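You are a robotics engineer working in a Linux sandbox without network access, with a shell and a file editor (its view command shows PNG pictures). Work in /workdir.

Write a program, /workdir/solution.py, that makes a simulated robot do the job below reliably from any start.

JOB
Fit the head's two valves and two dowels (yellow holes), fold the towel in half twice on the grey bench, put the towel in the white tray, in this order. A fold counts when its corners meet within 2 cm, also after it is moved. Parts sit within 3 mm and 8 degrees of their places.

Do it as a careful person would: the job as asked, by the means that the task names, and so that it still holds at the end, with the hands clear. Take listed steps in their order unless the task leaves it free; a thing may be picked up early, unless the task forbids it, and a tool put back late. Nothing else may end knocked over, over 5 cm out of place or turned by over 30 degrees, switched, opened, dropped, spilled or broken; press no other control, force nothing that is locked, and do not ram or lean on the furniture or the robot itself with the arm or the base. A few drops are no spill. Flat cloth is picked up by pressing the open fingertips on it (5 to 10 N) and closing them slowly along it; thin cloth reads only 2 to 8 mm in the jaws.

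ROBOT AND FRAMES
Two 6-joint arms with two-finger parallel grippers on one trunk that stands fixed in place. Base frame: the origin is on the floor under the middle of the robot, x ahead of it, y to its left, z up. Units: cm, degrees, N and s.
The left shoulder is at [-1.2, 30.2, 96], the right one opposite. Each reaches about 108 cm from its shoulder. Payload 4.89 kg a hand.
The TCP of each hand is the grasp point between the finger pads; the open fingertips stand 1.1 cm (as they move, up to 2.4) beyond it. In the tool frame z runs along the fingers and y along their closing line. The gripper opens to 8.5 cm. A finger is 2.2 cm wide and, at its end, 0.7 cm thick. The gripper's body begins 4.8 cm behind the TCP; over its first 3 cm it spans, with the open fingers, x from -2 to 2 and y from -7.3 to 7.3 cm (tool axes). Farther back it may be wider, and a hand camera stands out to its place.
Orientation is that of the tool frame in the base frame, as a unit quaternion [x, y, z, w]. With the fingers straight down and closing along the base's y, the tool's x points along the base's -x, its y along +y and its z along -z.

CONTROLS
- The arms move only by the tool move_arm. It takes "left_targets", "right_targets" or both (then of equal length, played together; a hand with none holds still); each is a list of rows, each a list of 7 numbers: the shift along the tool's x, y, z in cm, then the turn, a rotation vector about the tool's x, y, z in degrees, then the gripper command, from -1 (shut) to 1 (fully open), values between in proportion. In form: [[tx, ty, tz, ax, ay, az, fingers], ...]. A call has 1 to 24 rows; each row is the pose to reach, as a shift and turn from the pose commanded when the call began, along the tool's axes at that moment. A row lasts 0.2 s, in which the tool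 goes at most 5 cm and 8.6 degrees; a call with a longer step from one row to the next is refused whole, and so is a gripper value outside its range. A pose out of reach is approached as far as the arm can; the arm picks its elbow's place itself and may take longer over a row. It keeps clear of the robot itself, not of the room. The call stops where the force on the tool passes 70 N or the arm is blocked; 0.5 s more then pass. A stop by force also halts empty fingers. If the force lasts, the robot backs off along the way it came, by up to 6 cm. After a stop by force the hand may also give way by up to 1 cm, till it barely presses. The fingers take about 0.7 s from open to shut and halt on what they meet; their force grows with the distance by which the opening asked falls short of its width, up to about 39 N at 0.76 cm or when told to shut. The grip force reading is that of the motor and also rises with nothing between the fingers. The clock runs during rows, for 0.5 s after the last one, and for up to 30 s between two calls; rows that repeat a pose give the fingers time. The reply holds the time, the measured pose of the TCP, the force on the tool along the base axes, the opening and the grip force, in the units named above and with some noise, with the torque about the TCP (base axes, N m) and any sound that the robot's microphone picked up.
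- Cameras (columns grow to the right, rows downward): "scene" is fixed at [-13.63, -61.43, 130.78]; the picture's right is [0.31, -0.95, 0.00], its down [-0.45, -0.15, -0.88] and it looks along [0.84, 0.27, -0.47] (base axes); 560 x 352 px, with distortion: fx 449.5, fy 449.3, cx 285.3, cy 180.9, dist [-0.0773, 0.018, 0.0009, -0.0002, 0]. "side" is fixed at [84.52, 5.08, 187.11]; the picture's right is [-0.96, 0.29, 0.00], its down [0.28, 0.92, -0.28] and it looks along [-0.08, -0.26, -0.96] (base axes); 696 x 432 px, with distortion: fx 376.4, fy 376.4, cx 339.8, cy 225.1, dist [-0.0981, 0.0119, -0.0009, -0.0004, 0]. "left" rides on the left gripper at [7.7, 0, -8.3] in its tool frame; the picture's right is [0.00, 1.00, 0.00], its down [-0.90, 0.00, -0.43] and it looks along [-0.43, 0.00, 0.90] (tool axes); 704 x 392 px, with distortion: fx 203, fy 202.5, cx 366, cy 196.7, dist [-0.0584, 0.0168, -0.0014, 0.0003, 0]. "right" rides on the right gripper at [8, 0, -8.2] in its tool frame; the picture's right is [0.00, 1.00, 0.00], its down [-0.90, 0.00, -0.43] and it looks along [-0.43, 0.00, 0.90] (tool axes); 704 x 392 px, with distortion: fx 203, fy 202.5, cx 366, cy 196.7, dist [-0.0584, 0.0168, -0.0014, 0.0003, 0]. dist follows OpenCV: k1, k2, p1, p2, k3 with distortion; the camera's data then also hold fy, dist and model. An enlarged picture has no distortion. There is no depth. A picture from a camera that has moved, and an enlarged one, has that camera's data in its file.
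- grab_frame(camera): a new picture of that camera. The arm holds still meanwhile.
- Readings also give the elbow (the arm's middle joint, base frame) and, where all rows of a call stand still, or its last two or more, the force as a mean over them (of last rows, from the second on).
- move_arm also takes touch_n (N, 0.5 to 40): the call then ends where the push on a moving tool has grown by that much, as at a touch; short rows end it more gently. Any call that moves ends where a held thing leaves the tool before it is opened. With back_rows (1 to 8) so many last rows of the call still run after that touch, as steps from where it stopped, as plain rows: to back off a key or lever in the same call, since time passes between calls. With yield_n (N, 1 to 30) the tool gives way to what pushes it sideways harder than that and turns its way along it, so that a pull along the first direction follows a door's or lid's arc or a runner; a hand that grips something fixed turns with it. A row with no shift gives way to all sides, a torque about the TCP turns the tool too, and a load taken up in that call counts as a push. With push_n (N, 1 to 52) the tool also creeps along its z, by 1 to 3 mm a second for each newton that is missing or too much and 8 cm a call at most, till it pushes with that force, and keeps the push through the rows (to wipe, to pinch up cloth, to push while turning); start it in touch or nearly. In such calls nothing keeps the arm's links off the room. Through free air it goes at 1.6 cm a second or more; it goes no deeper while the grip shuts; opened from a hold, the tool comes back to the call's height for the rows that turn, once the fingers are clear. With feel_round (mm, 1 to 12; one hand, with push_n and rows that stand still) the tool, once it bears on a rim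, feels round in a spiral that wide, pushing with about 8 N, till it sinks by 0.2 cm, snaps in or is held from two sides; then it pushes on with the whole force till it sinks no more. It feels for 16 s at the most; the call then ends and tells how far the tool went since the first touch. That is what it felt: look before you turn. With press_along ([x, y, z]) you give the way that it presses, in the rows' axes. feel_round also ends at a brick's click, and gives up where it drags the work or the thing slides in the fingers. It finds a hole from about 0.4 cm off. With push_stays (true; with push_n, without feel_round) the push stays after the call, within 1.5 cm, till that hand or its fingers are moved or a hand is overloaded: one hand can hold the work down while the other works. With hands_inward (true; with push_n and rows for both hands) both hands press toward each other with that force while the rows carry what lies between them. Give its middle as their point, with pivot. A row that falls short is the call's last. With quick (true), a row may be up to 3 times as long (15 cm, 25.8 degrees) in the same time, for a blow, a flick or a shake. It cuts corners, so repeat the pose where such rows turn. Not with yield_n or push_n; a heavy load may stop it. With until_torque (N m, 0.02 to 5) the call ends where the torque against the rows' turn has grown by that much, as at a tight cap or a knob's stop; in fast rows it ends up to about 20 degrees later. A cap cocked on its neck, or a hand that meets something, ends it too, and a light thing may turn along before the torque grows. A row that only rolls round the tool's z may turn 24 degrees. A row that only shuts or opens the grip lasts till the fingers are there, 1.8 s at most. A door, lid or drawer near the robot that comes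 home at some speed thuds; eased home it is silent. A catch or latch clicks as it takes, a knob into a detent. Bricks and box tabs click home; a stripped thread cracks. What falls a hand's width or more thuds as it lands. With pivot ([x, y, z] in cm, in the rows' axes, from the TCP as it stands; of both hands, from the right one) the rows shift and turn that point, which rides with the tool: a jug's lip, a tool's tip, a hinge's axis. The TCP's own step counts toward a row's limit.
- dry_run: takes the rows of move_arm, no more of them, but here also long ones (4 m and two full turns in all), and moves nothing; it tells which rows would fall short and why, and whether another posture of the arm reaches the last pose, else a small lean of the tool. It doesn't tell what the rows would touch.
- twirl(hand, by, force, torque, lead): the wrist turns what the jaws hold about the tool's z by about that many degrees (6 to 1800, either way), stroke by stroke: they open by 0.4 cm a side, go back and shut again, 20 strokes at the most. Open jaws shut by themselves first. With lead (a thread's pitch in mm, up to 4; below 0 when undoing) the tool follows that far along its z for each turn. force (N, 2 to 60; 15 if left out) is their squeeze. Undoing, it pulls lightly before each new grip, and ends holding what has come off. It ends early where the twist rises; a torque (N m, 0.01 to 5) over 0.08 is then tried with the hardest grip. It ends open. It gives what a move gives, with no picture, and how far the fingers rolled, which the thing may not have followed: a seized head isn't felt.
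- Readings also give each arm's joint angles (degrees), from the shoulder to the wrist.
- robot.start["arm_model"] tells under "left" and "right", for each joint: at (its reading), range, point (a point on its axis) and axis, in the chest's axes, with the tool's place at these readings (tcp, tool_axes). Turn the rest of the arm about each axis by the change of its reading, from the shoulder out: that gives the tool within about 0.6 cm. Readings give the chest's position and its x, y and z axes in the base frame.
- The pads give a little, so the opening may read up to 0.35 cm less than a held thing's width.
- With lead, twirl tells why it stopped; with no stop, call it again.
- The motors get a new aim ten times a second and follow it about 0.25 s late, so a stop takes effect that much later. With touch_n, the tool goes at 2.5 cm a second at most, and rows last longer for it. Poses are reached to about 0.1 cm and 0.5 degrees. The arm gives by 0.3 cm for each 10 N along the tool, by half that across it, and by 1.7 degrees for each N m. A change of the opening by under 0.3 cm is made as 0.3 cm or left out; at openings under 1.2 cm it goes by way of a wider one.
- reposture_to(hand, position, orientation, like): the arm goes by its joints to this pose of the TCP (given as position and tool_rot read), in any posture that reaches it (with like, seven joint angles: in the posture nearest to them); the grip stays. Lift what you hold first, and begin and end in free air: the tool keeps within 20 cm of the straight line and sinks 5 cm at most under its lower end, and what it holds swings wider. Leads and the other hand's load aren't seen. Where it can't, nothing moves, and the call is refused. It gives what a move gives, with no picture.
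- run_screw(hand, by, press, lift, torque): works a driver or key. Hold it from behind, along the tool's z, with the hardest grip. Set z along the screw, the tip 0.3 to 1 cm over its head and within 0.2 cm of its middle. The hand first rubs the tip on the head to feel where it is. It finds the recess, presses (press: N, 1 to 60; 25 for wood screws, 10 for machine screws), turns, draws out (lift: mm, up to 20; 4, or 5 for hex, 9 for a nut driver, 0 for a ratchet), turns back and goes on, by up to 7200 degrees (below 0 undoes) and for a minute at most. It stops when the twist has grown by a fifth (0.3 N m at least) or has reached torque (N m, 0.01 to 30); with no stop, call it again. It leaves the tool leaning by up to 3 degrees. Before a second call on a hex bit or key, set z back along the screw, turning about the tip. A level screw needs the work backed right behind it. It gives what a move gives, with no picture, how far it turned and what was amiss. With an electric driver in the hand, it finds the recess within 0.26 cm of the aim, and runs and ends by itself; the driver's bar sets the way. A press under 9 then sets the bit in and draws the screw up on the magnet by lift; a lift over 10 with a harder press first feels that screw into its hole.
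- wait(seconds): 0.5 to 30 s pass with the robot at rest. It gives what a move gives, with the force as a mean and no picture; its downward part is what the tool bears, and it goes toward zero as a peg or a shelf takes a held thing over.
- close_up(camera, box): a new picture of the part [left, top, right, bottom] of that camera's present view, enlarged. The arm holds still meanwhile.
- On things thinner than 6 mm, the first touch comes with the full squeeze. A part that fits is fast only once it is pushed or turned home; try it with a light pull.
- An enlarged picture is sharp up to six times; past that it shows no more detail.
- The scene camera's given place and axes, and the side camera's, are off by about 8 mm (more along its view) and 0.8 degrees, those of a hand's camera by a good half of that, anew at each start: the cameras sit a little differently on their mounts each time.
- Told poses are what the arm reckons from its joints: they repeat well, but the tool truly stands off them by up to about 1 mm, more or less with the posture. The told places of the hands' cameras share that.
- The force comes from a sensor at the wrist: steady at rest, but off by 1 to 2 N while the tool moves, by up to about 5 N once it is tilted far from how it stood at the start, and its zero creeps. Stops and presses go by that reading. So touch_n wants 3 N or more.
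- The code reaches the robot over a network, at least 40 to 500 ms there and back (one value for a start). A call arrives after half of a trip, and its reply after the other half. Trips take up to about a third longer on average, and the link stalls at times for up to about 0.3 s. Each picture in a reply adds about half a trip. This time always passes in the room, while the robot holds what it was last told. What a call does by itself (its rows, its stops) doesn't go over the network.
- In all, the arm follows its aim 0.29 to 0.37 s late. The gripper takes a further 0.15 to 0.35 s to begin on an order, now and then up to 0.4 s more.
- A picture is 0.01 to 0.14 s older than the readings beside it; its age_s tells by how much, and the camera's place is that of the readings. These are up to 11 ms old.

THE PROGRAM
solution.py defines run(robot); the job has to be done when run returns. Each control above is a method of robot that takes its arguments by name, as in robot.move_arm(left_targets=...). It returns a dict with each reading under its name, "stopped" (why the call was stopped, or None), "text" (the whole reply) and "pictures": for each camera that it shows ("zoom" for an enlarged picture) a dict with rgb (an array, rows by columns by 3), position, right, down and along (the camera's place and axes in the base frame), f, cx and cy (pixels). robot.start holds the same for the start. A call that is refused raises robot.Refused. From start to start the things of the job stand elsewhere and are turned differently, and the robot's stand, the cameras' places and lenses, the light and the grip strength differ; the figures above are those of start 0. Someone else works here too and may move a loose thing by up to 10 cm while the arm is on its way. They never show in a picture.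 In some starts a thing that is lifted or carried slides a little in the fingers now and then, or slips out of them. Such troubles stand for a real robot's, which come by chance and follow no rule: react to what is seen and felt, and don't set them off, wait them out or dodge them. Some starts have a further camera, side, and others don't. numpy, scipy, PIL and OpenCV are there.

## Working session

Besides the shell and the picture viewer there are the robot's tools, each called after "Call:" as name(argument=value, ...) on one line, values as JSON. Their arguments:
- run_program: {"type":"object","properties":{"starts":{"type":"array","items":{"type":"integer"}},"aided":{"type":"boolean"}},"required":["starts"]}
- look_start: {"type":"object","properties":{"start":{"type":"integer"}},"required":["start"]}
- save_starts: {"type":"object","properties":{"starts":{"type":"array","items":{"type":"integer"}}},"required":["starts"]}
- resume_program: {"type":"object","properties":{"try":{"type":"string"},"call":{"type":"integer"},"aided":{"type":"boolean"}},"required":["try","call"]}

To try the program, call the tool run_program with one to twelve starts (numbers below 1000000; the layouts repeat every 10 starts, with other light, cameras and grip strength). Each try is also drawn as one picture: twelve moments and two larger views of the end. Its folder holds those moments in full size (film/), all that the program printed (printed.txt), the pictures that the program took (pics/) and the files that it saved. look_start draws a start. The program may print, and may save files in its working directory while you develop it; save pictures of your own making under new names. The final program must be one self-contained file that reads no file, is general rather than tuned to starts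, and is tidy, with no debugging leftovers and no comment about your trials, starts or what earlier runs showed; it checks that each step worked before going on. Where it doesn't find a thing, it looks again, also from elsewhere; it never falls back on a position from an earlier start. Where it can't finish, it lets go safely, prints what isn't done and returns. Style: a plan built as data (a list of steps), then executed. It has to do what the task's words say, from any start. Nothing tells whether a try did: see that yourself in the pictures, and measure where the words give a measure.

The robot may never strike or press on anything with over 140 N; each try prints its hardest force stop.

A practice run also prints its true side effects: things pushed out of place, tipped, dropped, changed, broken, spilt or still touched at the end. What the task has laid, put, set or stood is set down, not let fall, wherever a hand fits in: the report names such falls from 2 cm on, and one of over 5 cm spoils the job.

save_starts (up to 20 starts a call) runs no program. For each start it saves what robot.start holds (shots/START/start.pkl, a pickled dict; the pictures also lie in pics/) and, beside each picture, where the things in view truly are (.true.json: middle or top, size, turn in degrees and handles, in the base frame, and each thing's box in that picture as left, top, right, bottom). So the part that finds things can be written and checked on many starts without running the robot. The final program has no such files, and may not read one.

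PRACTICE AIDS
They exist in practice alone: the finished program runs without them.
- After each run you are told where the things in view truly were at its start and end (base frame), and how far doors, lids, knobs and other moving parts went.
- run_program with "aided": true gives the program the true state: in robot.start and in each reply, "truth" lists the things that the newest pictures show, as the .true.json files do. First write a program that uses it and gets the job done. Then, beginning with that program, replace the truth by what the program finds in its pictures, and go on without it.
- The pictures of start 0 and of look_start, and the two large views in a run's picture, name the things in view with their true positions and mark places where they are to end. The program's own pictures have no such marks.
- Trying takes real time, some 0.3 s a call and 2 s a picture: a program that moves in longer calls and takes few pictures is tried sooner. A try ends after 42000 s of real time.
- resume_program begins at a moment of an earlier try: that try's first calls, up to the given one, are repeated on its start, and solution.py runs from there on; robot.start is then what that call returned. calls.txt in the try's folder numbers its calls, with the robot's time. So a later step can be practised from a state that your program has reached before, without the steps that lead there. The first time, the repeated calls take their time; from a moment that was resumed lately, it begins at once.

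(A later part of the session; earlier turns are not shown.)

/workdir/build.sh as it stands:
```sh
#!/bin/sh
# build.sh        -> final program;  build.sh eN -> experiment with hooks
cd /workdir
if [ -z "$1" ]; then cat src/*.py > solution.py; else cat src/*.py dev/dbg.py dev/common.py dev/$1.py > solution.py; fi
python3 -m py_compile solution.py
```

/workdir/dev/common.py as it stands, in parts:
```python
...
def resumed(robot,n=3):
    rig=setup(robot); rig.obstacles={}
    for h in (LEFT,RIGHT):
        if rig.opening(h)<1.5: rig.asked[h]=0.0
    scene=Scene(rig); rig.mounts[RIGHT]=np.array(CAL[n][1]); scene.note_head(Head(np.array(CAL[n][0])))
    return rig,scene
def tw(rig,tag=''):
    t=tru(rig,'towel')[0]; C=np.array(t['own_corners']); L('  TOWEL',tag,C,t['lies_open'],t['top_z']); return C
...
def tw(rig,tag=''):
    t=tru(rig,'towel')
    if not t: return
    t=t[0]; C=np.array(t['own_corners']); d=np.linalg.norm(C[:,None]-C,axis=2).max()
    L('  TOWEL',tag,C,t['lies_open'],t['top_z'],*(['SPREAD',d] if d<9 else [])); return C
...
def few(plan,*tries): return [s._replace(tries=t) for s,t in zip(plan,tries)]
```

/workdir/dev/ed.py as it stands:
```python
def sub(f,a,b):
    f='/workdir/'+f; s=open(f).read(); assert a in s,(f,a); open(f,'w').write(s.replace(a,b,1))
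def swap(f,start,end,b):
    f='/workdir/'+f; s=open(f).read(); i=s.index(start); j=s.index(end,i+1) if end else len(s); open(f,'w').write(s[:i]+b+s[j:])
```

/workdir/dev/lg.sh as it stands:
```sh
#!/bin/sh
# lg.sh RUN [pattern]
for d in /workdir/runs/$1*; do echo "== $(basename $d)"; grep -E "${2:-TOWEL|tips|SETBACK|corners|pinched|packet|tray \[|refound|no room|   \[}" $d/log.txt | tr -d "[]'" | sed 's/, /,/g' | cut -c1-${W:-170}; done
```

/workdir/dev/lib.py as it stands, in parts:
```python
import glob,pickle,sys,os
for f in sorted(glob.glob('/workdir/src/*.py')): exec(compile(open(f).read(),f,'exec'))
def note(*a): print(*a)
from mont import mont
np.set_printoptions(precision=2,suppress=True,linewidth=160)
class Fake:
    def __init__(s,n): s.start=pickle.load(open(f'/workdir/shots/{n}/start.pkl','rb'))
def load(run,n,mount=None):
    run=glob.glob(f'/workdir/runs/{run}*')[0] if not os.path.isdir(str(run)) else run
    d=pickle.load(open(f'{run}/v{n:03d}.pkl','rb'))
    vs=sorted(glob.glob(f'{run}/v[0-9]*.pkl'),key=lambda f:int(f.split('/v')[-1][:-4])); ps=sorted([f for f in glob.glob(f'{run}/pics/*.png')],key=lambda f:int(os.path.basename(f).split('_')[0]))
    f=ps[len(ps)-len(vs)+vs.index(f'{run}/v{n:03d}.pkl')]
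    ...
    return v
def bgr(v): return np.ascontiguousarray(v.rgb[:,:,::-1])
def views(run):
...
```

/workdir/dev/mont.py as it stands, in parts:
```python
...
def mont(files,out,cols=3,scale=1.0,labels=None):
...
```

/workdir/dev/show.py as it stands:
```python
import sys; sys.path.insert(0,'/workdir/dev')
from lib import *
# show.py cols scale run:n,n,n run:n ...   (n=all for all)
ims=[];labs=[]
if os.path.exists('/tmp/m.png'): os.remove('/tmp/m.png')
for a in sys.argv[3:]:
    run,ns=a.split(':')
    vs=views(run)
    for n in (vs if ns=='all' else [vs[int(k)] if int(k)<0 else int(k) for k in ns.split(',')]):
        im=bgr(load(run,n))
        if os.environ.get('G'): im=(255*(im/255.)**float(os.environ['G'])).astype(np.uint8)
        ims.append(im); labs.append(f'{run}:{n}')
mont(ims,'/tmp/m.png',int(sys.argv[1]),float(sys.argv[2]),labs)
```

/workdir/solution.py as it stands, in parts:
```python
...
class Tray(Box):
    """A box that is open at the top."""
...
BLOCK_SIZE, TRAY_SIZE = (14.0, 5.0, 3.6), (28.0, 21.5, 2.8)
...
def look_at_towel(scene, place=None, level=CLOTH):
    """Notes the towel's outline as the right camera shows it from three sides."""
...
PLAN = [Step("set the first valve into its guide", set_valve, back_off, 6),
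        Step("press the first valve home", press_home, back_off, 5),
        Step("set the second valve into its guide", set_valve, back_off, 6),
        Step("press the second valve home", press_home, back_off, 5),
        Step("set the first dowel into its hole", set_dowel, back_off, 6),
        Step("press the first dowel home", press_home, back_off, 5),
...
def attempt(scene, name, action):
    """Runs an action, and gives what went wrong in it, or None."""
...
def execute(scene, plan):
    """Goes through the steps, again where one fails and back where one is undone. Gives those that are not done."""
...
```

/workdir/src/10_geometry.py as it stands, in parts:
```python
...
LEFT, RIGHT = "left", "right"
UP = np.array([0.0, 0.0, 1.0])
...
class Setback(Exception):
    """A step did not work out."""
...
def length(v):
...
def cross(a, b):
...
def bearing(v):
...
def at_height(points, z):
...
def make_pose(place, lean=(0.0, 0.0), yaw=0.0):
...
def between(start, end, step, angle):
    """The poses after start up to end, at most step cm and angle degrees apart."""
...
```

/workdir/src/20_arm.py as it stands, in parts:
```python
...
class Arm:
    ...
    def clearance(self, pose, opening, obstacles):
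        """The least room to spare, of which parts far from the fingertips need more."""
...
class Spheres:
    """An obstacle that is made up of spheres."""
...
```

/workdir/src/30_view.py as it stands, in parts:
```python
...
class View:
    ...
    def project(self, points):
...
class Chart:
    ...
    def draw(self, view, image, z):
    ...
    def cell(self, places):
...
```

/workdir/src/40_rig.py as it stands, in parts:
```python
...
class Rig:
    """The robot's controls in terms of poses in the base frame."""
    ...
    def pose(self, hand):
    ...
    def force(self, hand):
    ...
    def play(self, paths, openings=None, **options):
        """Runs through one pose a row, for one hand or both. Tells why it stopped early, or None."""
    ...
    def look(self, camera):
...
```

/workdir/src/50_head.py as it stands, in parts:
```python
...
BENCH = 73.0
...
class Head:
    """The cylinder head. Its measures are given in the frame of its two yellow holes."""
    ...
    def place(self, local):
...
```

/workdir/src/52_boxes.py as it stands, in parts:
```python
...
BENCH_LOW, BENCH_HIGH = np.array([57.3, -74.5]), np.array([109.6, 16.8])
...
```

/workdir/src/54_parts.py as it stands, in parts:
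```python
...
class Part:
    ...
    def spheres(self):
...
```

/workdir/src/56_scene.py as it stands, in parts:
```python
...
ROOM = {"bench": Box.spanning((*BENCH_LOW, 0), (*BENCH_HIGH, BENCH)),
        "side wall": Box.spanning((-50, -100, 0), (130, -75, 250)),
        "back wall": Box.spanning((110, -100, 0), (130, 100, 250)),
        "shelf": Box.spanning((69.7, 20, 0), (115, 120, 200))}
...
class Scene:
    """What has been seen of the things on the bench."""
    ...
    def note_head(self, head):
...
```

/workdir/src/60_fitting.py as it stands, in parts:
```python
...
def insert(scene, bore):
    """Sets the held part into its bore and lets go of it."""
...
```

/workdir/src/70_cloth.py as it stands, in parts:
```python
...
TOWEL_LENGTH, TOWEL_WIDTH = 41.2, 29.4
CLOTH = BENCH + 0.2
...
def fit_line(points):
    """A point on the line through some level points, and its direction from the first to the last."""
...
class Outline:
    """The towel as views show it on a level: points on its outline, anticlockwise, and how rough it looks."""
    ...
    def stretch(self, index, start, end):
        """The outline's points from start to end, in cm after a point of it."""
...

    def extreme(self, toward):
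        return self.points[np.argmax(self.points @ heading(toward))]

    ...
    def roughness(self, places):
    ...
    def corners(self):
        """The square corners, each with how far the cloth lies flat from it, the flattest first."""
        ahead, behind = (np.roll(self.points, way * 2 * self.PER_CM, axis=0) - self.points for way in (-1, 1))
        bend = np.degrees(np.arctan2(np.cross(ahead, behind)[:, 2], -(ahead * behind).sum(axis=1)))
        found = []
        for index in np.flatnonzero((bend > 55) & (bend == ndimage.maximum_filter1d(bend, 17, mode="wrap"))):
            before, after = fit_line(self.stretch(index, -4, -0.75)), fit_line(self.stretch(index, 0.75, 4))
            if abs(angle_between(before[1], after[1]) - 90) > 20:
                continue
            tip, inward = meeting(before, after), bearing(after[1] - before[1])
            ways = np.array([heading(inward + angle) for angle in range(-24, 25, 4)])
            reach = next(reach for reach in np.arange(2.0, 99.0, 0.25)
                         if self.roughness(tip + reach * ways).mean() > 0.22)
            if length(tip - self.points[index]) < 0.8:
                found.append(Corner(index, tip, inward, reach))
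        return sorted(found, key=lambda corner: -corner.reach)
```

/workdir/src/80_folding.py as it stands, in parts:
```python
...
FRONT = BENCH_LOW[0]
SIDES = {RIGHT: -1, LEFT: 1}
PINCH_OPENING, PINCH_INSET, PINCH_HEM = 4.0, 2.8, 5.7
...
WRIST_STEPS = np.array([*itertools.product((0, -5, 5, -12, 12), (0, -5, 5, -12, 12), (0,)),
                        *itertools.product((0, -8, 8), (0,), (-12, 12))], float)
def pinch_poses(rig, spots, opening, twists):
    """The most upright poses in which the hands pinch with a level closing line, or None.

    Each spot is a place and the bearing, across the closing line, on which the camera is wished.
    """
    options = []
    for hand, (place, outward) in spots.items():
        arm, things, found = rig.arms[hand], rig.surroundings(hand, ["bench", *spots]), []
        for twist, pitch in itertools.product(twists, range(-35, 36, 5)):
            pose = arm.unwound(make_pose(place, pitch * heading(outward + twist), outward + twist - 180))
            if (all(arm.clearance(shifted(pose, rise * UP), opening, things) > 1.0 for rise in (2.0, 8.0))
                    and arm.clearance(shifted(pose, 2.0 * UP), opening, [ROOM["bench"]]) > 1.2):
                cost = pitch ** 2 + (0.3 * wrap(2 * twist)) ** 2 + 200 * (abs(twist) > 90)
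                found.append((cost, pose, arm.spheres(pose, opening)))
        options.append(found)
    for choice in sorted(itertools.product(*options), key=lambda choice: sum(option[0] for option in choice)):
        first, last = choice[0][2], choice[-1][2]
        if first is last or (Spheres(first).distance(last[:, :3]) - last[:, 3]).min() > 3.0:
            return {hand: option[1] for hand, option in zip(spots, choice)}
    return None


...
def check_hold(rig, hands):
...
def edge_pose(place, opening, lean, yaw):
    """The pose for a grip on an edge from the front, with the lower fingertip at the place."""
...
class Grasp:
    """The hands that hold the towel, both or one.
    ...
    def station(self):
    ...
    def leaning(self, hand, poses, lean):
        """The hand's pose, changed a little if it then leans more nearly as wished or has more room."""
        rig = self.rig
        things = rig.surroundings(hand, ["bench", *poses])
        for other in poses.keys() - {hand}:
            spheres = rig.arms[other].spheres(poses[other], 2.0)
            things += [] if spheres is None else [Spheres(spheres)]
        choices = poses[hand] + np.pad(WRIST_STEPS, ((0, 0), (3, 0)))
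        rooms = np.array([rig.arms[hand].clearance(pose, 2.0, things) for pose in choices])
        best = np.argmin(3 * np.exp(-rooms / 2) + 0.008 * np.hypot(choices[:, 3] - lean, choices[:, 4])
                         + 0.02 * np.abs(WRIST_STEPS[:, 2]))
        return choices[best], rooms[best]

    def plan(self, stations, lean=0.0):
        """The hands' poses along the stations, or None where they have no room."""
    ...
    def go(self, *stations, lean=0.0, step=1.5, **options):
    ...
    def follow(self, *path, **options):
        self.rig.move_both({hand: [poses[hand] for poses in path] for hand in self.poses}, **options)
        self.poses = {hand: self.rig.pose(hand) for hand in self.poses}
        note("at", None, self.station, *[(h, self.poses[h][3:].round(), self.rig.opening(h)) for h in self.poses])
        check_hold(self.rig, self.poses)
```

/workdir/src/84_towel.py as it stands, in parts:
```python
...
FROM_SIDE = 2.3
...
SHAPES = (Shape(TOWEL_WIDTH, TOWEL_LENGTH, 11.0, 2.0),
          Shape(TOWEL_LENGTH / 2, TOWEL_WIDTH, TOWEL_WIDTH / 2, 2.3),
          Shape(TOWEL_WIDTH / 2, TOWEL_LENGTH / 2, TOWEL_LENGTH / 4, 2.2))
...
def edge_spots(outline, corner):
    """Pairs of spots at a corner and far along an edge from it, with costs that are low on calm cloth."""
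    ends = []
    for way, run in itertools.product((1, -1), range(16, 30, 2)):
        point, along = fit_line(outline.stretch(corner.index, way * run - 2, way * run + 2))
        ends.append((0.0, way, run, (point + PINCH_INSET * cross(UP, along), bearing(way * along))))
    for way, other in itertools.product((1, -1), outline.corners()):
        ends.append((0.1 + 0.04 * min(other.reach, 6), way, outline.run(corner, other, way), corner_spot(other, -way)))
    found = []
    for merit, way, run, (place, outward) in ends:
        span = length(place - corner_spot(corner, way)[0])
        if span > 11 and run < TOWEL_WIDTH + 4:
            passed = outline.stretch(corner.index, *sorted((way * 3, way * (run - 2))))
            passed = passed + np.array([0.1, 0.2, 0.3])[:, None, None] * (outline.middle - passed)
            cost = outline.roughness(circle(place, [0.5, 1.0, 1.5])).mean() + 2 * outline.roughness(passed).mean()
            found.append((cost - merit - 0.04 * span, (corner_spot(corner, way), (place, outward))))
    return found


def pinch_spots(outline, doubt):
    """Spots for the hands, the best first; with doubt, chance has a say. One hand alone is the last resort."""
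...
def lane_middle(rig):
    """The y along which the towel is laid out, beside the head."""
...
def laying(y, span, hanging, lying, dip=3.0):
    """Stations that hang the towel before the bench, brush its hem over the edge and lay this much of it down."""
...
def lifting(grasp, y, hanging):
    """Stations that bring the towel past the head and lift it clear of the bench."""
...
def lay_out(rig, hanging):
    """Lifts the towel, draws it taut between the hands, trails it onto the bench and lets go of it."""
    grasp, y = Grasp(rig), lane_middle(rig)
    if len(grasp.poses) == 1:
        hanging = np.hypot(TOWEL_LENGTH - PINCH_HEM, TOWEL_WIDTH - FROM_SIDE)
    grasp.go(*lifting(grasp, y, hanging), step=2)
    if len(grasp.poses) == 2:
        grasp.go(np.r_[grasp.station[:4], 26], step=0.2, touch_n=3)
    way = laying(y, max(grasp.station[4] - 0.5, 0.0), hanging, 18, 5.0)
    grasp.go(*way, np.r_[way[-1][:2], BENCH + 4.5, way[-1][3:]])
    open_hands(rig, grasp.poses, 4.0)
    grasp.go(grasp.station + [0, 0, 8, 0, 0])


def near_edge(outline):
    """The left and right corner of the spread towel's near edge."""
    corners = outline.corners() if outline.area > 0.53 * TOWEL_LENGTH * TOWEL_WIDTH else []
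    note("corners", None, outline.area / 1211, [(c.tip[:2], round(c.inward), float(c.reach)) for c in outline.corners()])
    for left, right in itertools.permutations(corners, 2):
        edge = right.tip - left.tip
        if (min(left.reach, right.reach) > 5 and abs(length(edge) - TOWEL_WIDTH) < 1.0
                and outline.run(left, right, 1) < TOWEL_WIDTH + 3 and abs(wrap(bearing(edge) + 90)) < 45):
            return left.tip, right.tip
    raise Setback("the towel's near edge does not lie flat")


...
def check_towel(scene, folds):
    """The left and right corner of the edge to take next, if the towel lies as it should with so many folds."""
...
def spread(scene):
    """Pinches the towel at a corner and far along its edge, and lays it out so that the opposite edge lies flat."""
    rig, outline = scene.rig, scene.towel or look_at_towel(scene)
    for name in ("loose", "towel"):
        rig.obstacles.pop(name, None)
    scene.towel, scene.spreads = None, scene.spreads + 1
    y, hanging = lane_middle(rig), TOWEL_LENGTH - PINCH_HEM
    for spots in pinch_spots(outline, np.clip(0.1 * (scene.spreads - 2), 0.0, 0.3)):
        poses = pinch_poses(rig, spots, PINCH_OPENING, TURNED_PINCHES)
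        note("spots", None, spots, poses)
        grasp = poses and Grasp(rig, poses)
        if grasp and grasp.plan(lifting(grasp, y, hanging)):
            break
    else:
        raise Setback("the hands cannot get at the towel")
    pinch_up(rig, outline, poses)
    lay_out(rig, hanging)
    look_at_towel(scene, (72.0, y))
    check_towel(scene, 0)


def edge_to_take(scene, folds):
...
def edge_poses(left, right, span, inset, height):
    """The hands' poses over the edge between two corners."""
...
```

```bash
cd /workdir; dev/lg.sh 049
```

```text
== 049_start2
  TOWEL  78.7,-17.0,73.1,86.2,-21.5,74.8,89.7,-5.8,73.1,68.3,0.0,73.1 0.33 79.3
42 89s pinched right,73.14,0.8,0.2,7.4,0.29 left,73.44,-0.7,-0.1,7.0,0.29
  TOWEL  57.3,3.9,69.0,56.0,-25.0,69.0,81.0,-25.1,74.5,81.2,3.2,74.4 0.65 75.5
57 133s corners 0.63 57.1,-24.89,44,29.25,56.94,3.66,-44,29.0,83.8,-25.12,135,5.0,82.35,4.3,-133,4.75
57 133s corners 0.63 57.1,-24.89,44,29.25,56.94,3.66,-44,29.0,83.8,-25.12,135,5.0,82.35,4.3,-133,4.75
72 172s SETBACK Setback(the fingers missed the towel) 
== 049_start4
  TOWEL  80.7,-8.8,73.1,91.7,-9.0,76.1,86.3,2.3,73.1,65.4,0.1,73.1 0.32 79.6
42 82s pinched right,73.25,1.1,0.1,6.9,0.24 left,73.5,-0.1,0.5,7.1,0.29
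  TOWEL  60.3,2.2,73.1,65.2,-16.0,73.2,79.6,-17.7,73.1,80.9,8.5,73.6 0.42 79.6
57 128s corners 0.41 68.34,-20.18,76,24.0,83.38,8.94,-123,21.75,60.4,2.18,-29,20.5
57 128s SETBACK Setback("the towels near edge does not lie flat") 
65 162s pinched right,73.37,-0.8,-0.7,7.4,0.29 left,73.43,0.0,1.2,7.2,0.29
  TOWEL  84.0,11.3,73.5,73.7,12.3,73.1,69.1,-14.8,73.5,82.7,-15.2,75.5 0.31 78.0
80 207s corners 0.29 85.3,12.13,-135,12.75,69.2,-15.06,-8,6.0,73.68,11.79,-43,3.25
80 207s SETBACK Setback("the towels near edge does not lie flat") 
81 209s SETBACK Setback(the left hand has no room at 76.  9. 80.) 
  TOWEL  84.0,11.3,73.5,73.7,12.3,73.1,69.1,-14.8,73.5,82.7,-15.2,75.5 0.31 78.0
110 281s pinched right,73.18,0.4,0.5,6.1,0.24 left,73.65,-0.1,-0.1,7.7,0.29
  TOWEL  79.9,16.1,73.7,77.5,7.2,73.1,75.8,-18.6,73.2,82.4,-11.5,73.2 0.33 78.2
125 322s corners 0.33 90.58,-12.48,154,2.75
125 322s SETBACK Setback("the towels near edge does not lie flat") 
```

```bash
cd /workdir && W=230 dev/lg.sh 049 "spots| at " | head -34; python3 -c "
import sys; sys.path.insert(0,'dev')
from lib import *
print(views('049_start4'), views('049_start2'))"; G=0.8 python3 dev/show.py 3 0.75 049_start4:53,57,76,80,125 049_start2:57
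```

```text
== 049_start2
35 57s spots {right: 87.61,-6.01,73.2,-15.88,left: 71.01,-2.17,73.2,192.07} {right: 87.61,-6.01,73.2,0.0,-0.0,164.12,left: 71.01,-2.17,73.2,19.56,4.18,12.07}
44 98s at 65.31,-8.91,112.45,-0.14,16.78 right,1.0,11.0,90.0,0.24 left,10.0,-8.0,-90.0,0.24
45 101s at 65.29,-8.92,112.48,-0.05,20.39 right,1.0,2.0,90.0,0.24 left,15.0,-4.0,-90.0,0.24
48 115s at 80.74,-8.97,77.45,-0.08,19.96 right,-4.0,1.0,90.0,0.24 left,47.0,21.0,-90.0,0.24
50 119s at 80.74,-8.99,85.44,0.37,19.94 right,-4.0,1.0,90.0,3.96 left,47.0,21.0,-90.0,3.96
== 049_start4
35 54s spots {right: 87.12,2.14,73.2,-52.9,left: 69.06,-0.32,73.2,224.03} {right: 87.12,2.14,73.2,-1.24,9.92,97.1,left: 69.06,-0.32,73.2,14.38,13.9,44.03}
44 93s at 65.22,-3.81,112.53,0.26,18.0 right,-6.0,30.0,-90.0,0.24 left,10.0,5.0,-90.0,0.24
45 96s at 65.25,-3.73,112.49,0.05,20.57 right,-6.0,25.0,-90.0,0.24 left,11.0,10.0,-90.0,0.24
48 109s at 80.76,-3.77,77.49,0.35,20.15 right,-21.0,20.0,-90.0,0.24 left,31.0,35.0,-90.0,0.24
50 113s at 80.82,-3.74,85.47,0.27,20.16 right,-26.0,24.0,-90.0,4.05 left,31.0,40.0,-90.0,3.96
58 130s spots {right: 81.73,5.72,73.2,12.24,left: 63.37,0.1,73.2,195.61} {right: 81.73,5.72,73.2,-0.0,-0.0,12.24,left: 63.37,0.1,73.2,14.45,4.04,15.61}
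67 170s at 65.28,-3.71,112.51,0.05,19.06 right,-5.0,20.0,-90.0,0.24 left,24.0,-1.0,-90.0,0.24
68 175s at 65.28,-3.74,112.54,-0.07,25.88 right,0.0,5.0,-90.0,0.24 left,24.0,9.0,-90.0,0.24
71 189s at 80.8,-3.78,77.52,-0.05,25.4 right,-9.0,-0.0,-90.0,0.24 left,41.0,41.0,-90.0,0.24
73 193s at 80.8,-3.74,85.47,-0.06,25.48 right,-4.0,5.0,-90.0,4.05 left,46.0,41.0,-90.0,3.96
81 209s spots {right: 80.53,-13.54,73.2,-91.95,left: 82.5,9.83,73.2,90.01} None
81 209s spots {right: 82.06,-5.83,73.2,-104.17,left: 82.5,9.83,73.2,90.01} None
81 209s spots {right: 72.73,-15.9,73.2,217.19,left: 76.56,9.6,73.2,92.04} {right: 72.73,-15.9,73.2,3.88,9.22,-112.81,left: 76.56,9.6,73.2,16.41,30.91,-117.96}
81 209s SETBACK Setback(the left hand has no room at 76.  9. 80.) 
102 244s spots {right: 80.56,-12.58,73.2,-95.61,left: 82.55,9.84,73.2,90.12} None
102 244s spots {right: 80.42,-14.54,73.2,-94.6,left: 82.55,9.84,73.2,90.12} None
102 244s spots {right: 82.07,-5.36,73.2,-105.33,left: 82.55,9.84,73.2,90.12} None
102 244s spots {right: 72.76,-15.88,73.2,217.46,left: 76.62,9.63,73.2,89.5} {right: 72.76,-15.88,73.2,-0.0,-0.0,37.46,left: 76.62,9.63,73.2,21.76,12.31,-150.5}
112 290s at 65.34,-3.76,112.48,-0.14,25.74 right,-4.0,10.0,90.0,0.24 left,19.0,19.0,-90.0,0.29
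113 291s at 65.35,-3.76,112.48,-0.13,25.95 right,1.0,5.0,90.0,0.24 left,19.0,19.0,-90.0,0.29
116 305s at 80.75,-3.85,77.46,-0.34,25.58 right,-4.0,-6.0,90.0,0.24 left,49.0,44.0,-90.0,0.29
118 308s at 80.77,-3.81,85.45,-0.31,25.54 right,0.0,-1.0,90.0,4.05 left,49.0,44.0,-90.0,4.0
[3, 5, 7, 9, 11, 13, 15, 17, 19, 21, 23, 25, 27, 28, 31, 33, 35, 38, 53, 55, 57, 61, 76, 78, 80, 85, 87, 89, 91, 93, 95, 96, 98, 100, 102, 106, 121, 123, 125] [3, 5, 7, 9, 11, 13, 15, 17, 19, 21, 23, 25, 27, 28, 31, 33, 35, 38, 53, 55, 57, 60, 63]
```

View /tmp/m.png

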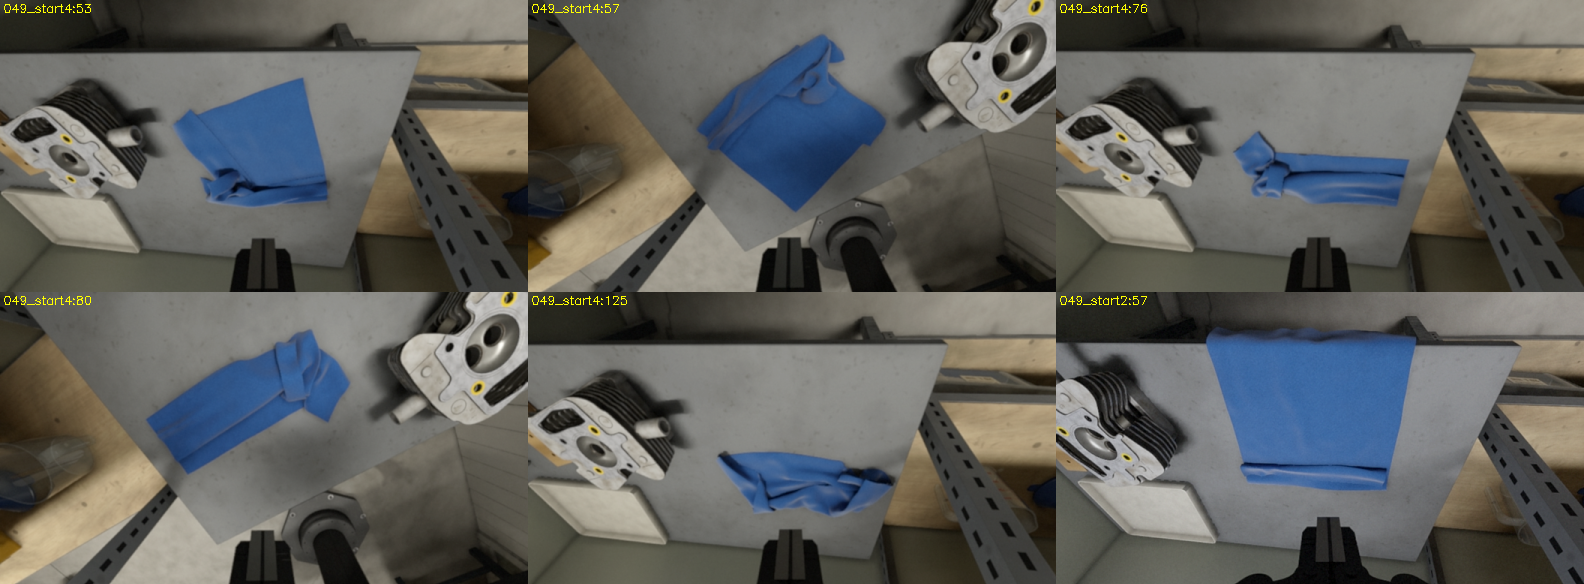

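```bash
cd /workdir && cat > dev/crop.py <<'E'
import sys; sys.path.insert(0,'/workdir/dev')
from lib import *
# crop.py cols radius_cm run:n,n@x,y ...
ims=[];labs=[]
if os.path.exists('/tmp/m.png'): os.remove('/tmp/m.png')
for a in sys.argv[3:]:
    a,p=a.split('@'); run,ns=a.split(':'); p=np.array([*map(float,p.split(',')),74.])[:3]
    for n in ns.split(','):
        v=load(run,int(n)); c=v.project(p); r=float(sys.argv[2])*v.focal[0]/length(p-v.place)
        d=v.project(p+[1,0,0])-c; M=cv2.getRotationMatrix2D((float(c[0]),float(c[1])),bearing(d)+90,170/r); M[:,2]+=170-c
        im=cv2.warpAffine(bgr(v),M,(340,340),flags=cv2.INTER_CUBIC)
        ims.append((255*(im/255.)**0.7).astype(np.uint8)); labs.append(f'{run}:{n}')
mont(ims,'/tmp/m.png',int(sys.argv[1]),1.0,labs)
E
python3 dev/crop.py 4 12 049_start4:31,33,35,38@84,-1 049_start4:53,55,57@76,-13 049_start4:76,78,80@78,-9 048_start1:74,76@82,-17
```

```text
(no output)
```

View /tmp/m.png

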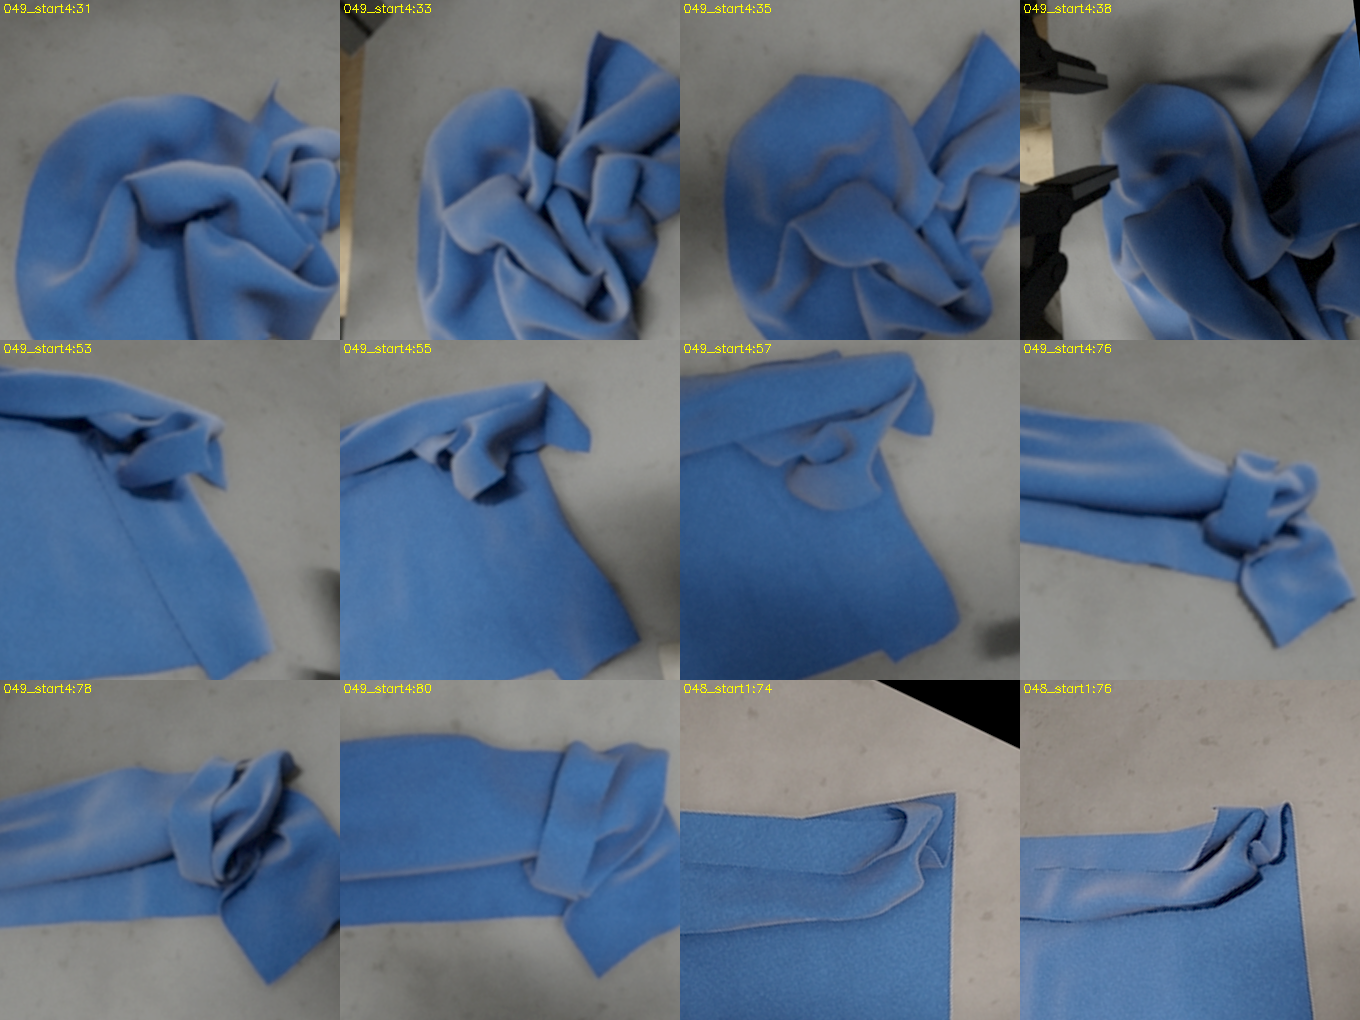

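```bash
cd /workdir && sed -n 44,47p runs/049_start2/calls.txt | cut -c1-300; cat > /tmp/t3.py <<'E'
import sys; sys.path.insert(0,'/workdir/dev')
from lib import *
import lib, time
lib.note=lambda *a:None
rig=Rig(Fake(4)); sc=Scene(rig)
for y in (-9,-6,-3.8,-2,0,1.5):
    sc.note_head(Head(np.array([[73.585,-36.205,83.03],[65.752,-31.612,83.03]])+[0,y+3.8,0]))
    out=[]
    for sh in SHAPES[:2]:
        span=sh.edge-4.6; held=sh.overhang-.45
        g=Grasp(rig,{h:edge_pose((FRONT-.45,y+s*span/2,73.1),0,58,-s*98) for h,s in SIDES.items()})
        way=laying(y,span,sh.depth-held,sh.depth/2); t=time.time()
        p=g.plan([g.station+[3,0,10,0,0],way[0]+[6,0,0,0,0],*way],25)
        if p:
            ex=at_height([(FRONT+5,y+s*sh.edge/2) for s in (1,-1)],CLOTH); e=edge_poses(*ex,span,held+5.5,7)
            room=[min(rig.clearance(h,q,2,['left','right','bench']) for q in between(p[-1][h],e[h],1,3)) for h in SIDES]
        out.append(p and (p[-1][LEFT][3:].round(),p[-1][RIGHT][3:].round(),np.round(room,1),round(time.time()-t,1)))
    g=Grasp(rig,{h:make_pose((65,y+s*12.3,112),(10,0),-s*90) for h,s in SIDES.items()})
    way=laying(y,24.6,35.5,18,5); p=g.plan([*way,np.r_[way[-1][:2],77.5,way[-1][3:]]])
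    print(y,round(lane_middle(rig),1),out,p and p[-1][LEFT][3:])
for h,s in SIDES.items():
  for y in (-9,-3):
    g=Grasp(rig,{h:make_pose((65,y+s*12.3,112),(10,0),-s*90)})
    rig.surroundings=lambda hand,without=(),f=Rig.surroundings: f(rig,hand,[*without,'left','right'])
    way=laying(y,0,44.7,18,5); p=g.plan([*lifting(g,y,44.7),*way,np.r_[way[-1][:2],77.5,way[-1][3:]]]); print(h,y,p and p[-1])
E
python3 /tmp/t3.py
```

```text
44 97.6 s move_arm
45 100.9 s move_arm
46 106.1 s move_arm
47 110.5 s move_arm
-9 -9.0 [(array([ 33.,  32., -90.]), array([18., 21., 90.]), array([1.3, 6. ]), 0.8), (array([ 45.,  -0., -90.]), array([11., 13., 90.]), array([3.6, 7.5]), 0.7)] [ 42.  25. -90.]
-6 -6.0 [(array([ 58.,  37., -90.]), array([13.,  6., 90.]), array([1.3, 5.9]), 0.8), (array([ 45.,   2., -90.]), array([11., 15., 90.]), array([3.6, 7. ]), 0.7)] [ 45.  35. -90.]
-3.8 -3.8 [(array([ 48.,  47., -90.]), array([11., 21., 90.]), array([1.3, 4.6]), 0.8), (array([ 45.,  10., -90.]), array([ 6., 18., 90.]), array([3.6, 6.2]), 0.7)] [ 37.  40. -90.]
-2 -2.0 [(array([ 50.,  47., -90.]), array([13., 11., 90.]), array([1.3, 3.4]), 0.8), (array([ 48.,  19., -90.]), array([ 6., 20., 90.]), array([3.6, 5.8]), 0.7)] [ 52.  45. -90.]
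0 0.0 [(array([ 64.,  56., -90.]), array([20., -1., 90.]), array([1.3, 3.4]), 0.8), (array([ 42.,  24., -90.]), array([ 6., 23., 90.]), array([3.5, 4.5]), 0.7)] [ 49.  49. -90.]
1.5 1.5 [(array([ 62.,  56., -90.]), array([18.,  1., 90.]), array([1.3, 2.4]), 0.8), (array([ 42.,  26., -90.]), array([-1., 18., 90.]), array([3.6, 3.5]), 0.7)] [ 49.  51. -90.]
right -9 {'right': array([80.8, -9. , 77.5, -7. , -5. , 90. ])}
right -3 {'right': array([80.8, -3. , 77.5, -2. ,  0. , 90. ])}
left -9 {'left': array([ 80.8,  -9. ,  77.5,   3. ,   5. , -90. ])}
left -3 {'left': array([ 80.8,  -3. ,  77.5,  12. ,  19. , -90. ])}
```

```bash
cd /workdir && cat > /tmp/t4.py <<'E'
import sys; sys.path.insert(0,'/workdir/dev')
from lib import *
import lib, time
lib.note=lambda *a:None
rig=Rig(Fake(4)); sc=Scene(rig)
for y in (-9,-3.8,0):
  for x,z in ((83.4,90),(80.8,77.5),(75,98)):
    R=Spheres(rig.arms[RIGHT].spheres(make_pose((x,y-12.4,z),(10,10),90),2.0))
    res=[]
    for lx,ly in itertools.product(range(0,56,5),range(-20,56,5)):
        p=make_pose((x,y+12.4,z),(lx,ly),-90)
        res.append((np.hypot(lx-25,ly),lx,ly,round(rig.arms[LEFT].clearance(p,2,[R]),1),round(rig.arms[LEFT].clearance(p,2,[ROOM['shelf']]),1)))
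    res.sort(); print(y,x,z,res[0][1:],[next((r[1:] for r in res if min(r[3:])>k),None) for k in (1,2,3,4)])
E
python3 /tmp/t4.py
```

```text
-9 83.4 90 (25, 0, 13.3, -4.3) [(30, 15, 10.4, 1.2), (25, 20, 8.7, 3.0), (30, 20, 9.1, 3.1), (25, 25, 6.6, 4.8)]
-9 80.8 77.5 (25, 0, 13.3, -1.9) [(35, -5, 14.7, 1.3), (40, 0, 14.0, 2.3), (25, 20, 8.7, 3.2), (35, 20, 9.3, 4.4)]
-9 75 98 (25, 0, 13.3, 3.4) [(25, 0, 13.3, 3.4), (25, 0, 13.3, 3.4), (25, 0, 13.3, 3.4), (30, 0, 13.5, 4.9)]
-3.8 83.4 90 (25, 0, 13.3, -3.3) [(45, 10, 12.7, 1.3), (35, 30, 6.3, 2.2), (25, 35, 3.4, 3.7), (40, 35, 5.6, 4.1)]
-3.8 80.8 77.5 (25, 0, 13.3, -0.9) [(35, 5, 12.8, 1.1), (40, 10, 12.2, 2.1), (45, 15, 11.9, 3.1), (45, 25, 9.5, 4.1)]
-3.8 75 98 (25, 0, 13.3, 0.0) [(25, 5, 12.2, 1.1), (25, 10, 11.1, 2.3), (25, 15, 10.0, 3.4), (30, 20, 9.5, 4.7)]
0 83.4 90 (25, 0, 13.3, -3.8) [(50, 25, 11.1, 1.4), (55, 30, 11.1, 2.4), (35, 45, 3.4, 3.2), (45, 50, 4.3, 4.7)]
0 80.8 77.5 (25, 0, 13.3, -3.8) [(35, 25, 8.6, 1.1), (40, 30, 7.5, 2.4), (45, 35, 7.2, 3.7), (45, 40, 6.3, 4.3)]
0 75 98 (25, 0, 13.3, -3.8) [(35, 20, 10.0, 1.2), (25, 25, 7.3, 2.1), (25, 30, 5.4, 3.4), (30, 35, 4.6, 4.7)]
```

```bash
cd /workdir/dev && python3 - <<'E'
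from ed import *
f='src/80_folding.py'
swap(f,'        best = np.argmin(3','        return choices[best]','''        askew = np.hypot(0.006 * (choices[:, 3] - lean), 0.012 * choices[:, 4]) + 0.02 * np.abs(WRIST_STEPS[:, 2])
        best = np.argmin(4 * np.exp(-rooms / 1.4) + askew)
''')
sub(f,'''        check_hold(self.rig, self.poses)
''','''        check_hold(self.rig, self.poses)

    def pull(self):
        self.rig.play({hand: [self.rig.pose(hand)] * 3 for hand in SIDES})
        return (self.rig.force(RIGHT) - self.rig.force(LEFT))[1] / 2

    def draw_taut(self, widest):
        slack = self.pull()
        for _ in range(4):
            self.go(np.r_[self.station[:4], widest], step=0.2, touch_n=3)
            note("pull", None, self.pull() - slack)
            if self.station[4] > widest - 0.5 or self.pull() - slack > 2.5:
                break
''')
sub(f,'''        for twist, pitch in itertools.product(twists''','''        place = np.r_[np.clip(place[:2], BENCH_LOW + PINCH_INSET, BENCH_HIGH - PINCH_INSET), place[2]]
        for twist, pitch in itertools.product(twists''')
sub(f,"for rise in (2.0, 8.0))","for rise in (2.0, 5.0, 8.0))")
sub(f,".min() > 3.0:",".min() > 4.0:")
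sub('src/70_cloth.py','''    def extreme(''','''    def straight_edge(self, corner, way):
        """The direction and length of the edge from a corner, if it runs straight up to a sharp end, else None."""
        points = self.stretch(corner.index, *sorted((way, way * 48)))[::way] - corner.tip
        along = fit_line(points[:14 * self.PER_CM])[1]
        ends = [points[np.argmax(np.abs(points @ cross(UP, along)) > off)] @ along for off in (1.5, 3.0)]
        return (along, min(ends)) if min(ends) > 16 and np.ptp(ends) < 2.0 else None

    def extreme(''')
f='src/84_towel.py'
sub(f,'''    found = []
    for merit''','''    for way in (1, -1):
        if straight := outline.straight_edge(corner, way):
            along, run = straight
            inward = way * cross(UP, along)
            spot = corner.tip + (run - FROM_SIDE) * along + PINCH_INSET * inward, bearing(along)
            ends.append((2.0 * (inward[0] > 0.7), way, run, spot))
    found = []
    for merit''')
sub(f,"with costs that are low on calm cloth.","with costs: low on calm cloth and at the front.")
sub(f,'''        grasp.go(np.r_[grasp.station[:4], 26], step=0.2, touch_n=3)
''','''        grasp.draw_taut(TOWEL_WIDTH - 2.5)
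''')
sub(f,'''    grasp.go(*way, np.r_[way[-1][:2], BENCH + 4.5, way[-1][3:]])
''','''    grasp.go(*way[:3])
    for _ in range(5):
        note("hem", None, Outline([rig.look(next(iter(grasp.poses)))]).extreme(180)); tw(rig)
        if Outline([rig.look(next(iter(grasp.poses)))]).extreme(180)[0] > FRONT + 0.5:
            break
        grasp.go(grasp.station + [1.5, 0, 1.5, 0, 0], step=0.7)
    grasp.go(*way[3:], np.r_[way[-1][:2], BENCH + 4.5, way[-1][3:]])
''')
sub(f,"np.clip(0.1 * (scene.spreads - 2), 0.0, 0.3)","np.clip(0.3 * (scene.spreads - 3), 0.0, 0.8)")
sub(f,'''    corners = outline.corners() if outline.area > 0.53 * TOWEL_LENGTH * TOWEL_WIDTH else []
''','''    if outline.area < 0.53 * TOWEL_LENGTH * TOWEL_WIDTH:
        raise Setback("the towel does not lie open")
    corners = [corner for corner in outline.corners() if not -1.2 < corner.tip[0] - FRONT < 0.3]
''')
sub(f,'''    check_towel(scene, 0)
''','''    check_towel(scene, 0)
    scene.spreads = 0
''')
E
cd ..; python3 /tmp/t3.py | sed 's/array//g; s/  */ /g'; cat > /tmp/t5.py <<'E'
import sys; sys.path.insert(0,'/workdir/dev')
from lib import *
ims=[];labs=[]
for a in sys.argv[1:]:
    run,n=a.split(':'); n=int(n); vs=[load(run,k) for k in (n-4,n-2,n)]
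    o=Outline(vs); v=min(vs,key=lambda v:length((v.place-o.middle)[:2])); im=o.chart.draw(v,bgr(v),CLOTH)
    for k,s in enumerate(itertools.islice(pinch_spots(o,0),3)):
        p=[tuple(int(c) for c in o.chart.cell(q[0])) for q in s.values()]; cv2.line(im,p[0],p[-1],[(0,0,255),(0,255,0),(0,255,255)][k],3-k)
    c=o.chart.cell(o.middle); ims.append(cv2.getRectSubPix(im,(320,320),(float(c[0]),float(c[1])))[::-1,::-1].copy()); labs.append(a)
mont(ims,'/tmp/m.png',5,0.9,labs)
E
python3 /tmp/t5.py 049_start4:35 049_start4:57 049_start4:80 049_start4:125 049_start2:35 049_start2:57 048_start1:35 048_start1:56 048_start7:35 048_start7:56
```

```text
-9 -9.0 [(([ 55., 22., -90.]), ([23., 1., 90.]), ([1.3, 6.1]), 0.8), (([ 43., -3., -90.]), ([11., 8., 90.]), ([3.6, 6.9]), 0.7)] [ 50. 17. -90.]
-6 -6.0 [(([ 58., 29., -90.]), ([18., 1., 90.]), ([1.3, 5.4]), 0.8), (([ 45., 2., -90.]), ([ 6., 8., 90.]), ([3.6, 7. ]), 0.6)] [ 54. 15. -90.]
-3.8 -3.8 [(([ 60., 37., -90.]), ([18., 1., 90.]), ([1.3, 4.3]), 0.8), (([ 43., 7., -90.]), ([ 4., 8., 90.]), ([3.6, 5.6]), 0.6)] [ 54. 25. -90.]
-2 -2.0 [(([ 57., 44., -90.]), ([13., 1., 90.]), ([1.3, 3.4]), 0.8), (([ 38., 12., -90.]), ([-4., 8., 90.]), ([3.6, 4.5]), 0.6)] [ 53. 37. -90.]
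0 0.0 [(([ 59., 53., -90.]), ([18., 1., 90.]), ([1.3, 2.9]), 0.8), (([ 50., 17., -90.]), ([11., 8., 90.]), ([3.6, 4.1]), 0.7)] [ 53. 44. -90.]
1.5 1.5 [(([ 52., 53., -90.]), ([13., 1., 90.]), ([1.3, 1.6]), 0.8), (([ 70., 27., -90.]), ([11., 8., 90.]), ([3.6, 5.2]), 0.7)] [ 51. 49. -90.]
right -9 {'right': ([80.8, -9. , 77.5, -2. , 0. , 90. ])}
right -3 {'right': ([80.8, -3. , 77.5, -2. , 0. , 90. ])}
left -9 {'left': ([ 80.8, -9. , 77.5, 5. , 5. , -90. ])}
left -3 {'left': ([ 80.8, -3. , 77.5, 17. , 15. , -90. ])}
```

View /tmp/m.png

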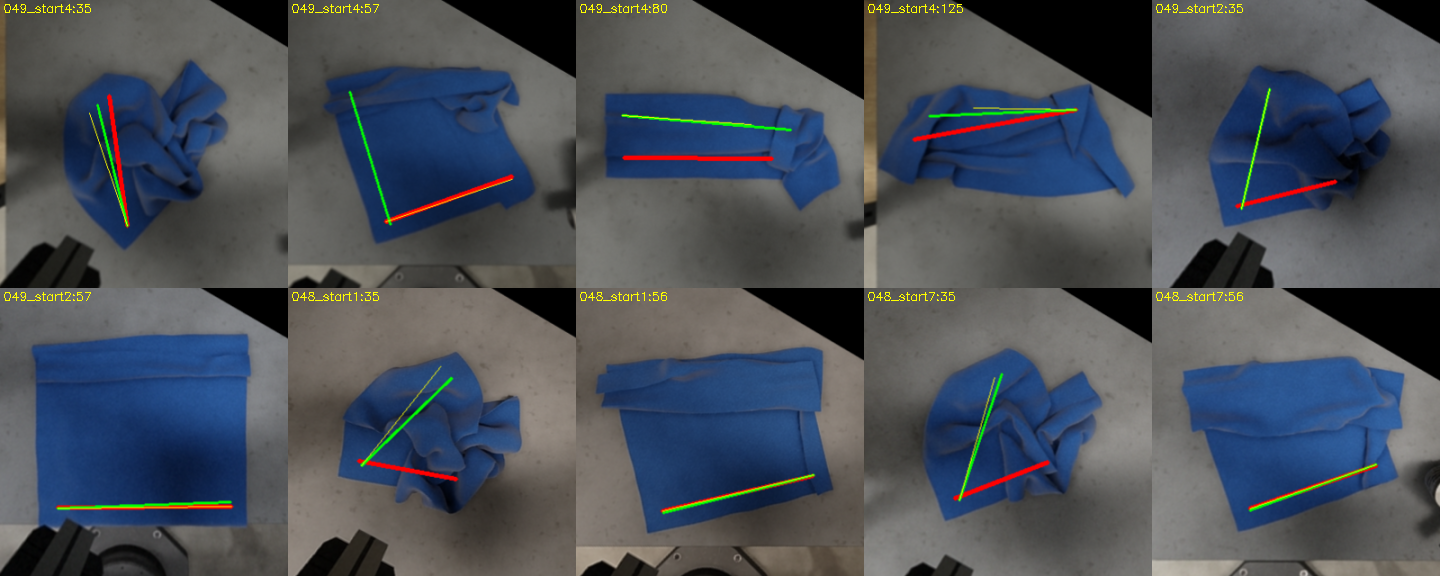

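```bash
cd /workdir/dev && python3 - <<'E'
from ed import *
swap('src/70_cloth.py','    def straight_edge','    def extreme(','''    def straight_edge(self, corner, way):
        """The direction and length of the edge from a corner, if it lies flat and straight up to a sharp end."""
        points = self.stretch(corner.index, *sorted((way, way * 48)))[::way]
        along = fit_line(points[:14 * self.PER_CM])[1]
        inward, points = way * cross(UP, along), points - corner.tip
        ends = [points[np.argmax(points @ inward > off)] @ along for off in (1.5, 3.0)]
        behind = [corner.tip + run * along + depth * inward for run in np.arange(2, 14, 0.5) for depth in (2, 3, 4)]
        if min(ends) > 16 and np.ptp(ends) < 2.0 and self.roughness(behind).mean() < 0.15:
            return along, min(ends)
        return None

''')
E
cd ..; python3 /tmp/t5.py 049_start4:57 049_start4:80 049_start2:35 048_start1:35 048_start7:35 048_start7:56 048_start1:111 048_start1:140 048_start1:78 048_start7:78
cat > dev/e34.py <<'E'
exec(open('/workdir/dev/args.py').read()) if 0 else None
def run(robot):
    rig,scene=resumed(robot,N)
    t=TRAYS[N]; rig.obstacles['tray']=Tray((t[0],t[1],74.4),TRAY_SIZE,t[2])
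    scene.folds,scene.facing,scene.spreads=FOLDS,90,1
    if PLACE: look_at_towel(scene,PLACE)
    else: attempt(scene,'rec',put_towel_down)
    plan=few(PLAN[8:],*TRIES)
    execute(scene,plan[0 if FOLDS is None else FOLDS+1:])
E
sed -i 1d dev/e34.py; cat > dev/res.sh <<'E'
#!/bin/sh
# res.sh N FOLDS PLACE TRIES
cd /workdir; ./build.sh e34; echo "N,FOLDS,PLACE,TRIES=$1,$2,$3,($4,)" >> solution.py
E
chmod +x dev/res.sh; python3 - <<'E'
import json,glob
T={}
for n in range(10):
    for f in glob.glob(f'/workdir/shots/{n}/**/*.true.json',recursive=True):
        d=json.load(open(f)); d=d if isinstance(d,list) else d.get('things',[])
        for t in d:
            if t['name']=='white tray': T[n]=(*t['top'][:2],t['yaw'])
print(T); open('/workdir/dev/common.py','a').write(f'TRAYS={T}\n')
E
dev/res.sh 4 None "(72,-4)" 2,1,1,1
```

```text
{0: (96.5, -58.4, -89.0), 1: (96.6, -51.7, -88.0), 2: (95.7, -53.8, -90.0), 3: (95.7, -53.8, -90.0), 4: (96.7, -55.9, -91.0), 5: (95.9, -47.5, -90.0), 6: (94.6, -52.8, -91.0), 7: (97.1, -55.2, -90.0), 8: (96.8, -51.6, -92.0), 9: (96.1, -48.6, -89.0)}
```

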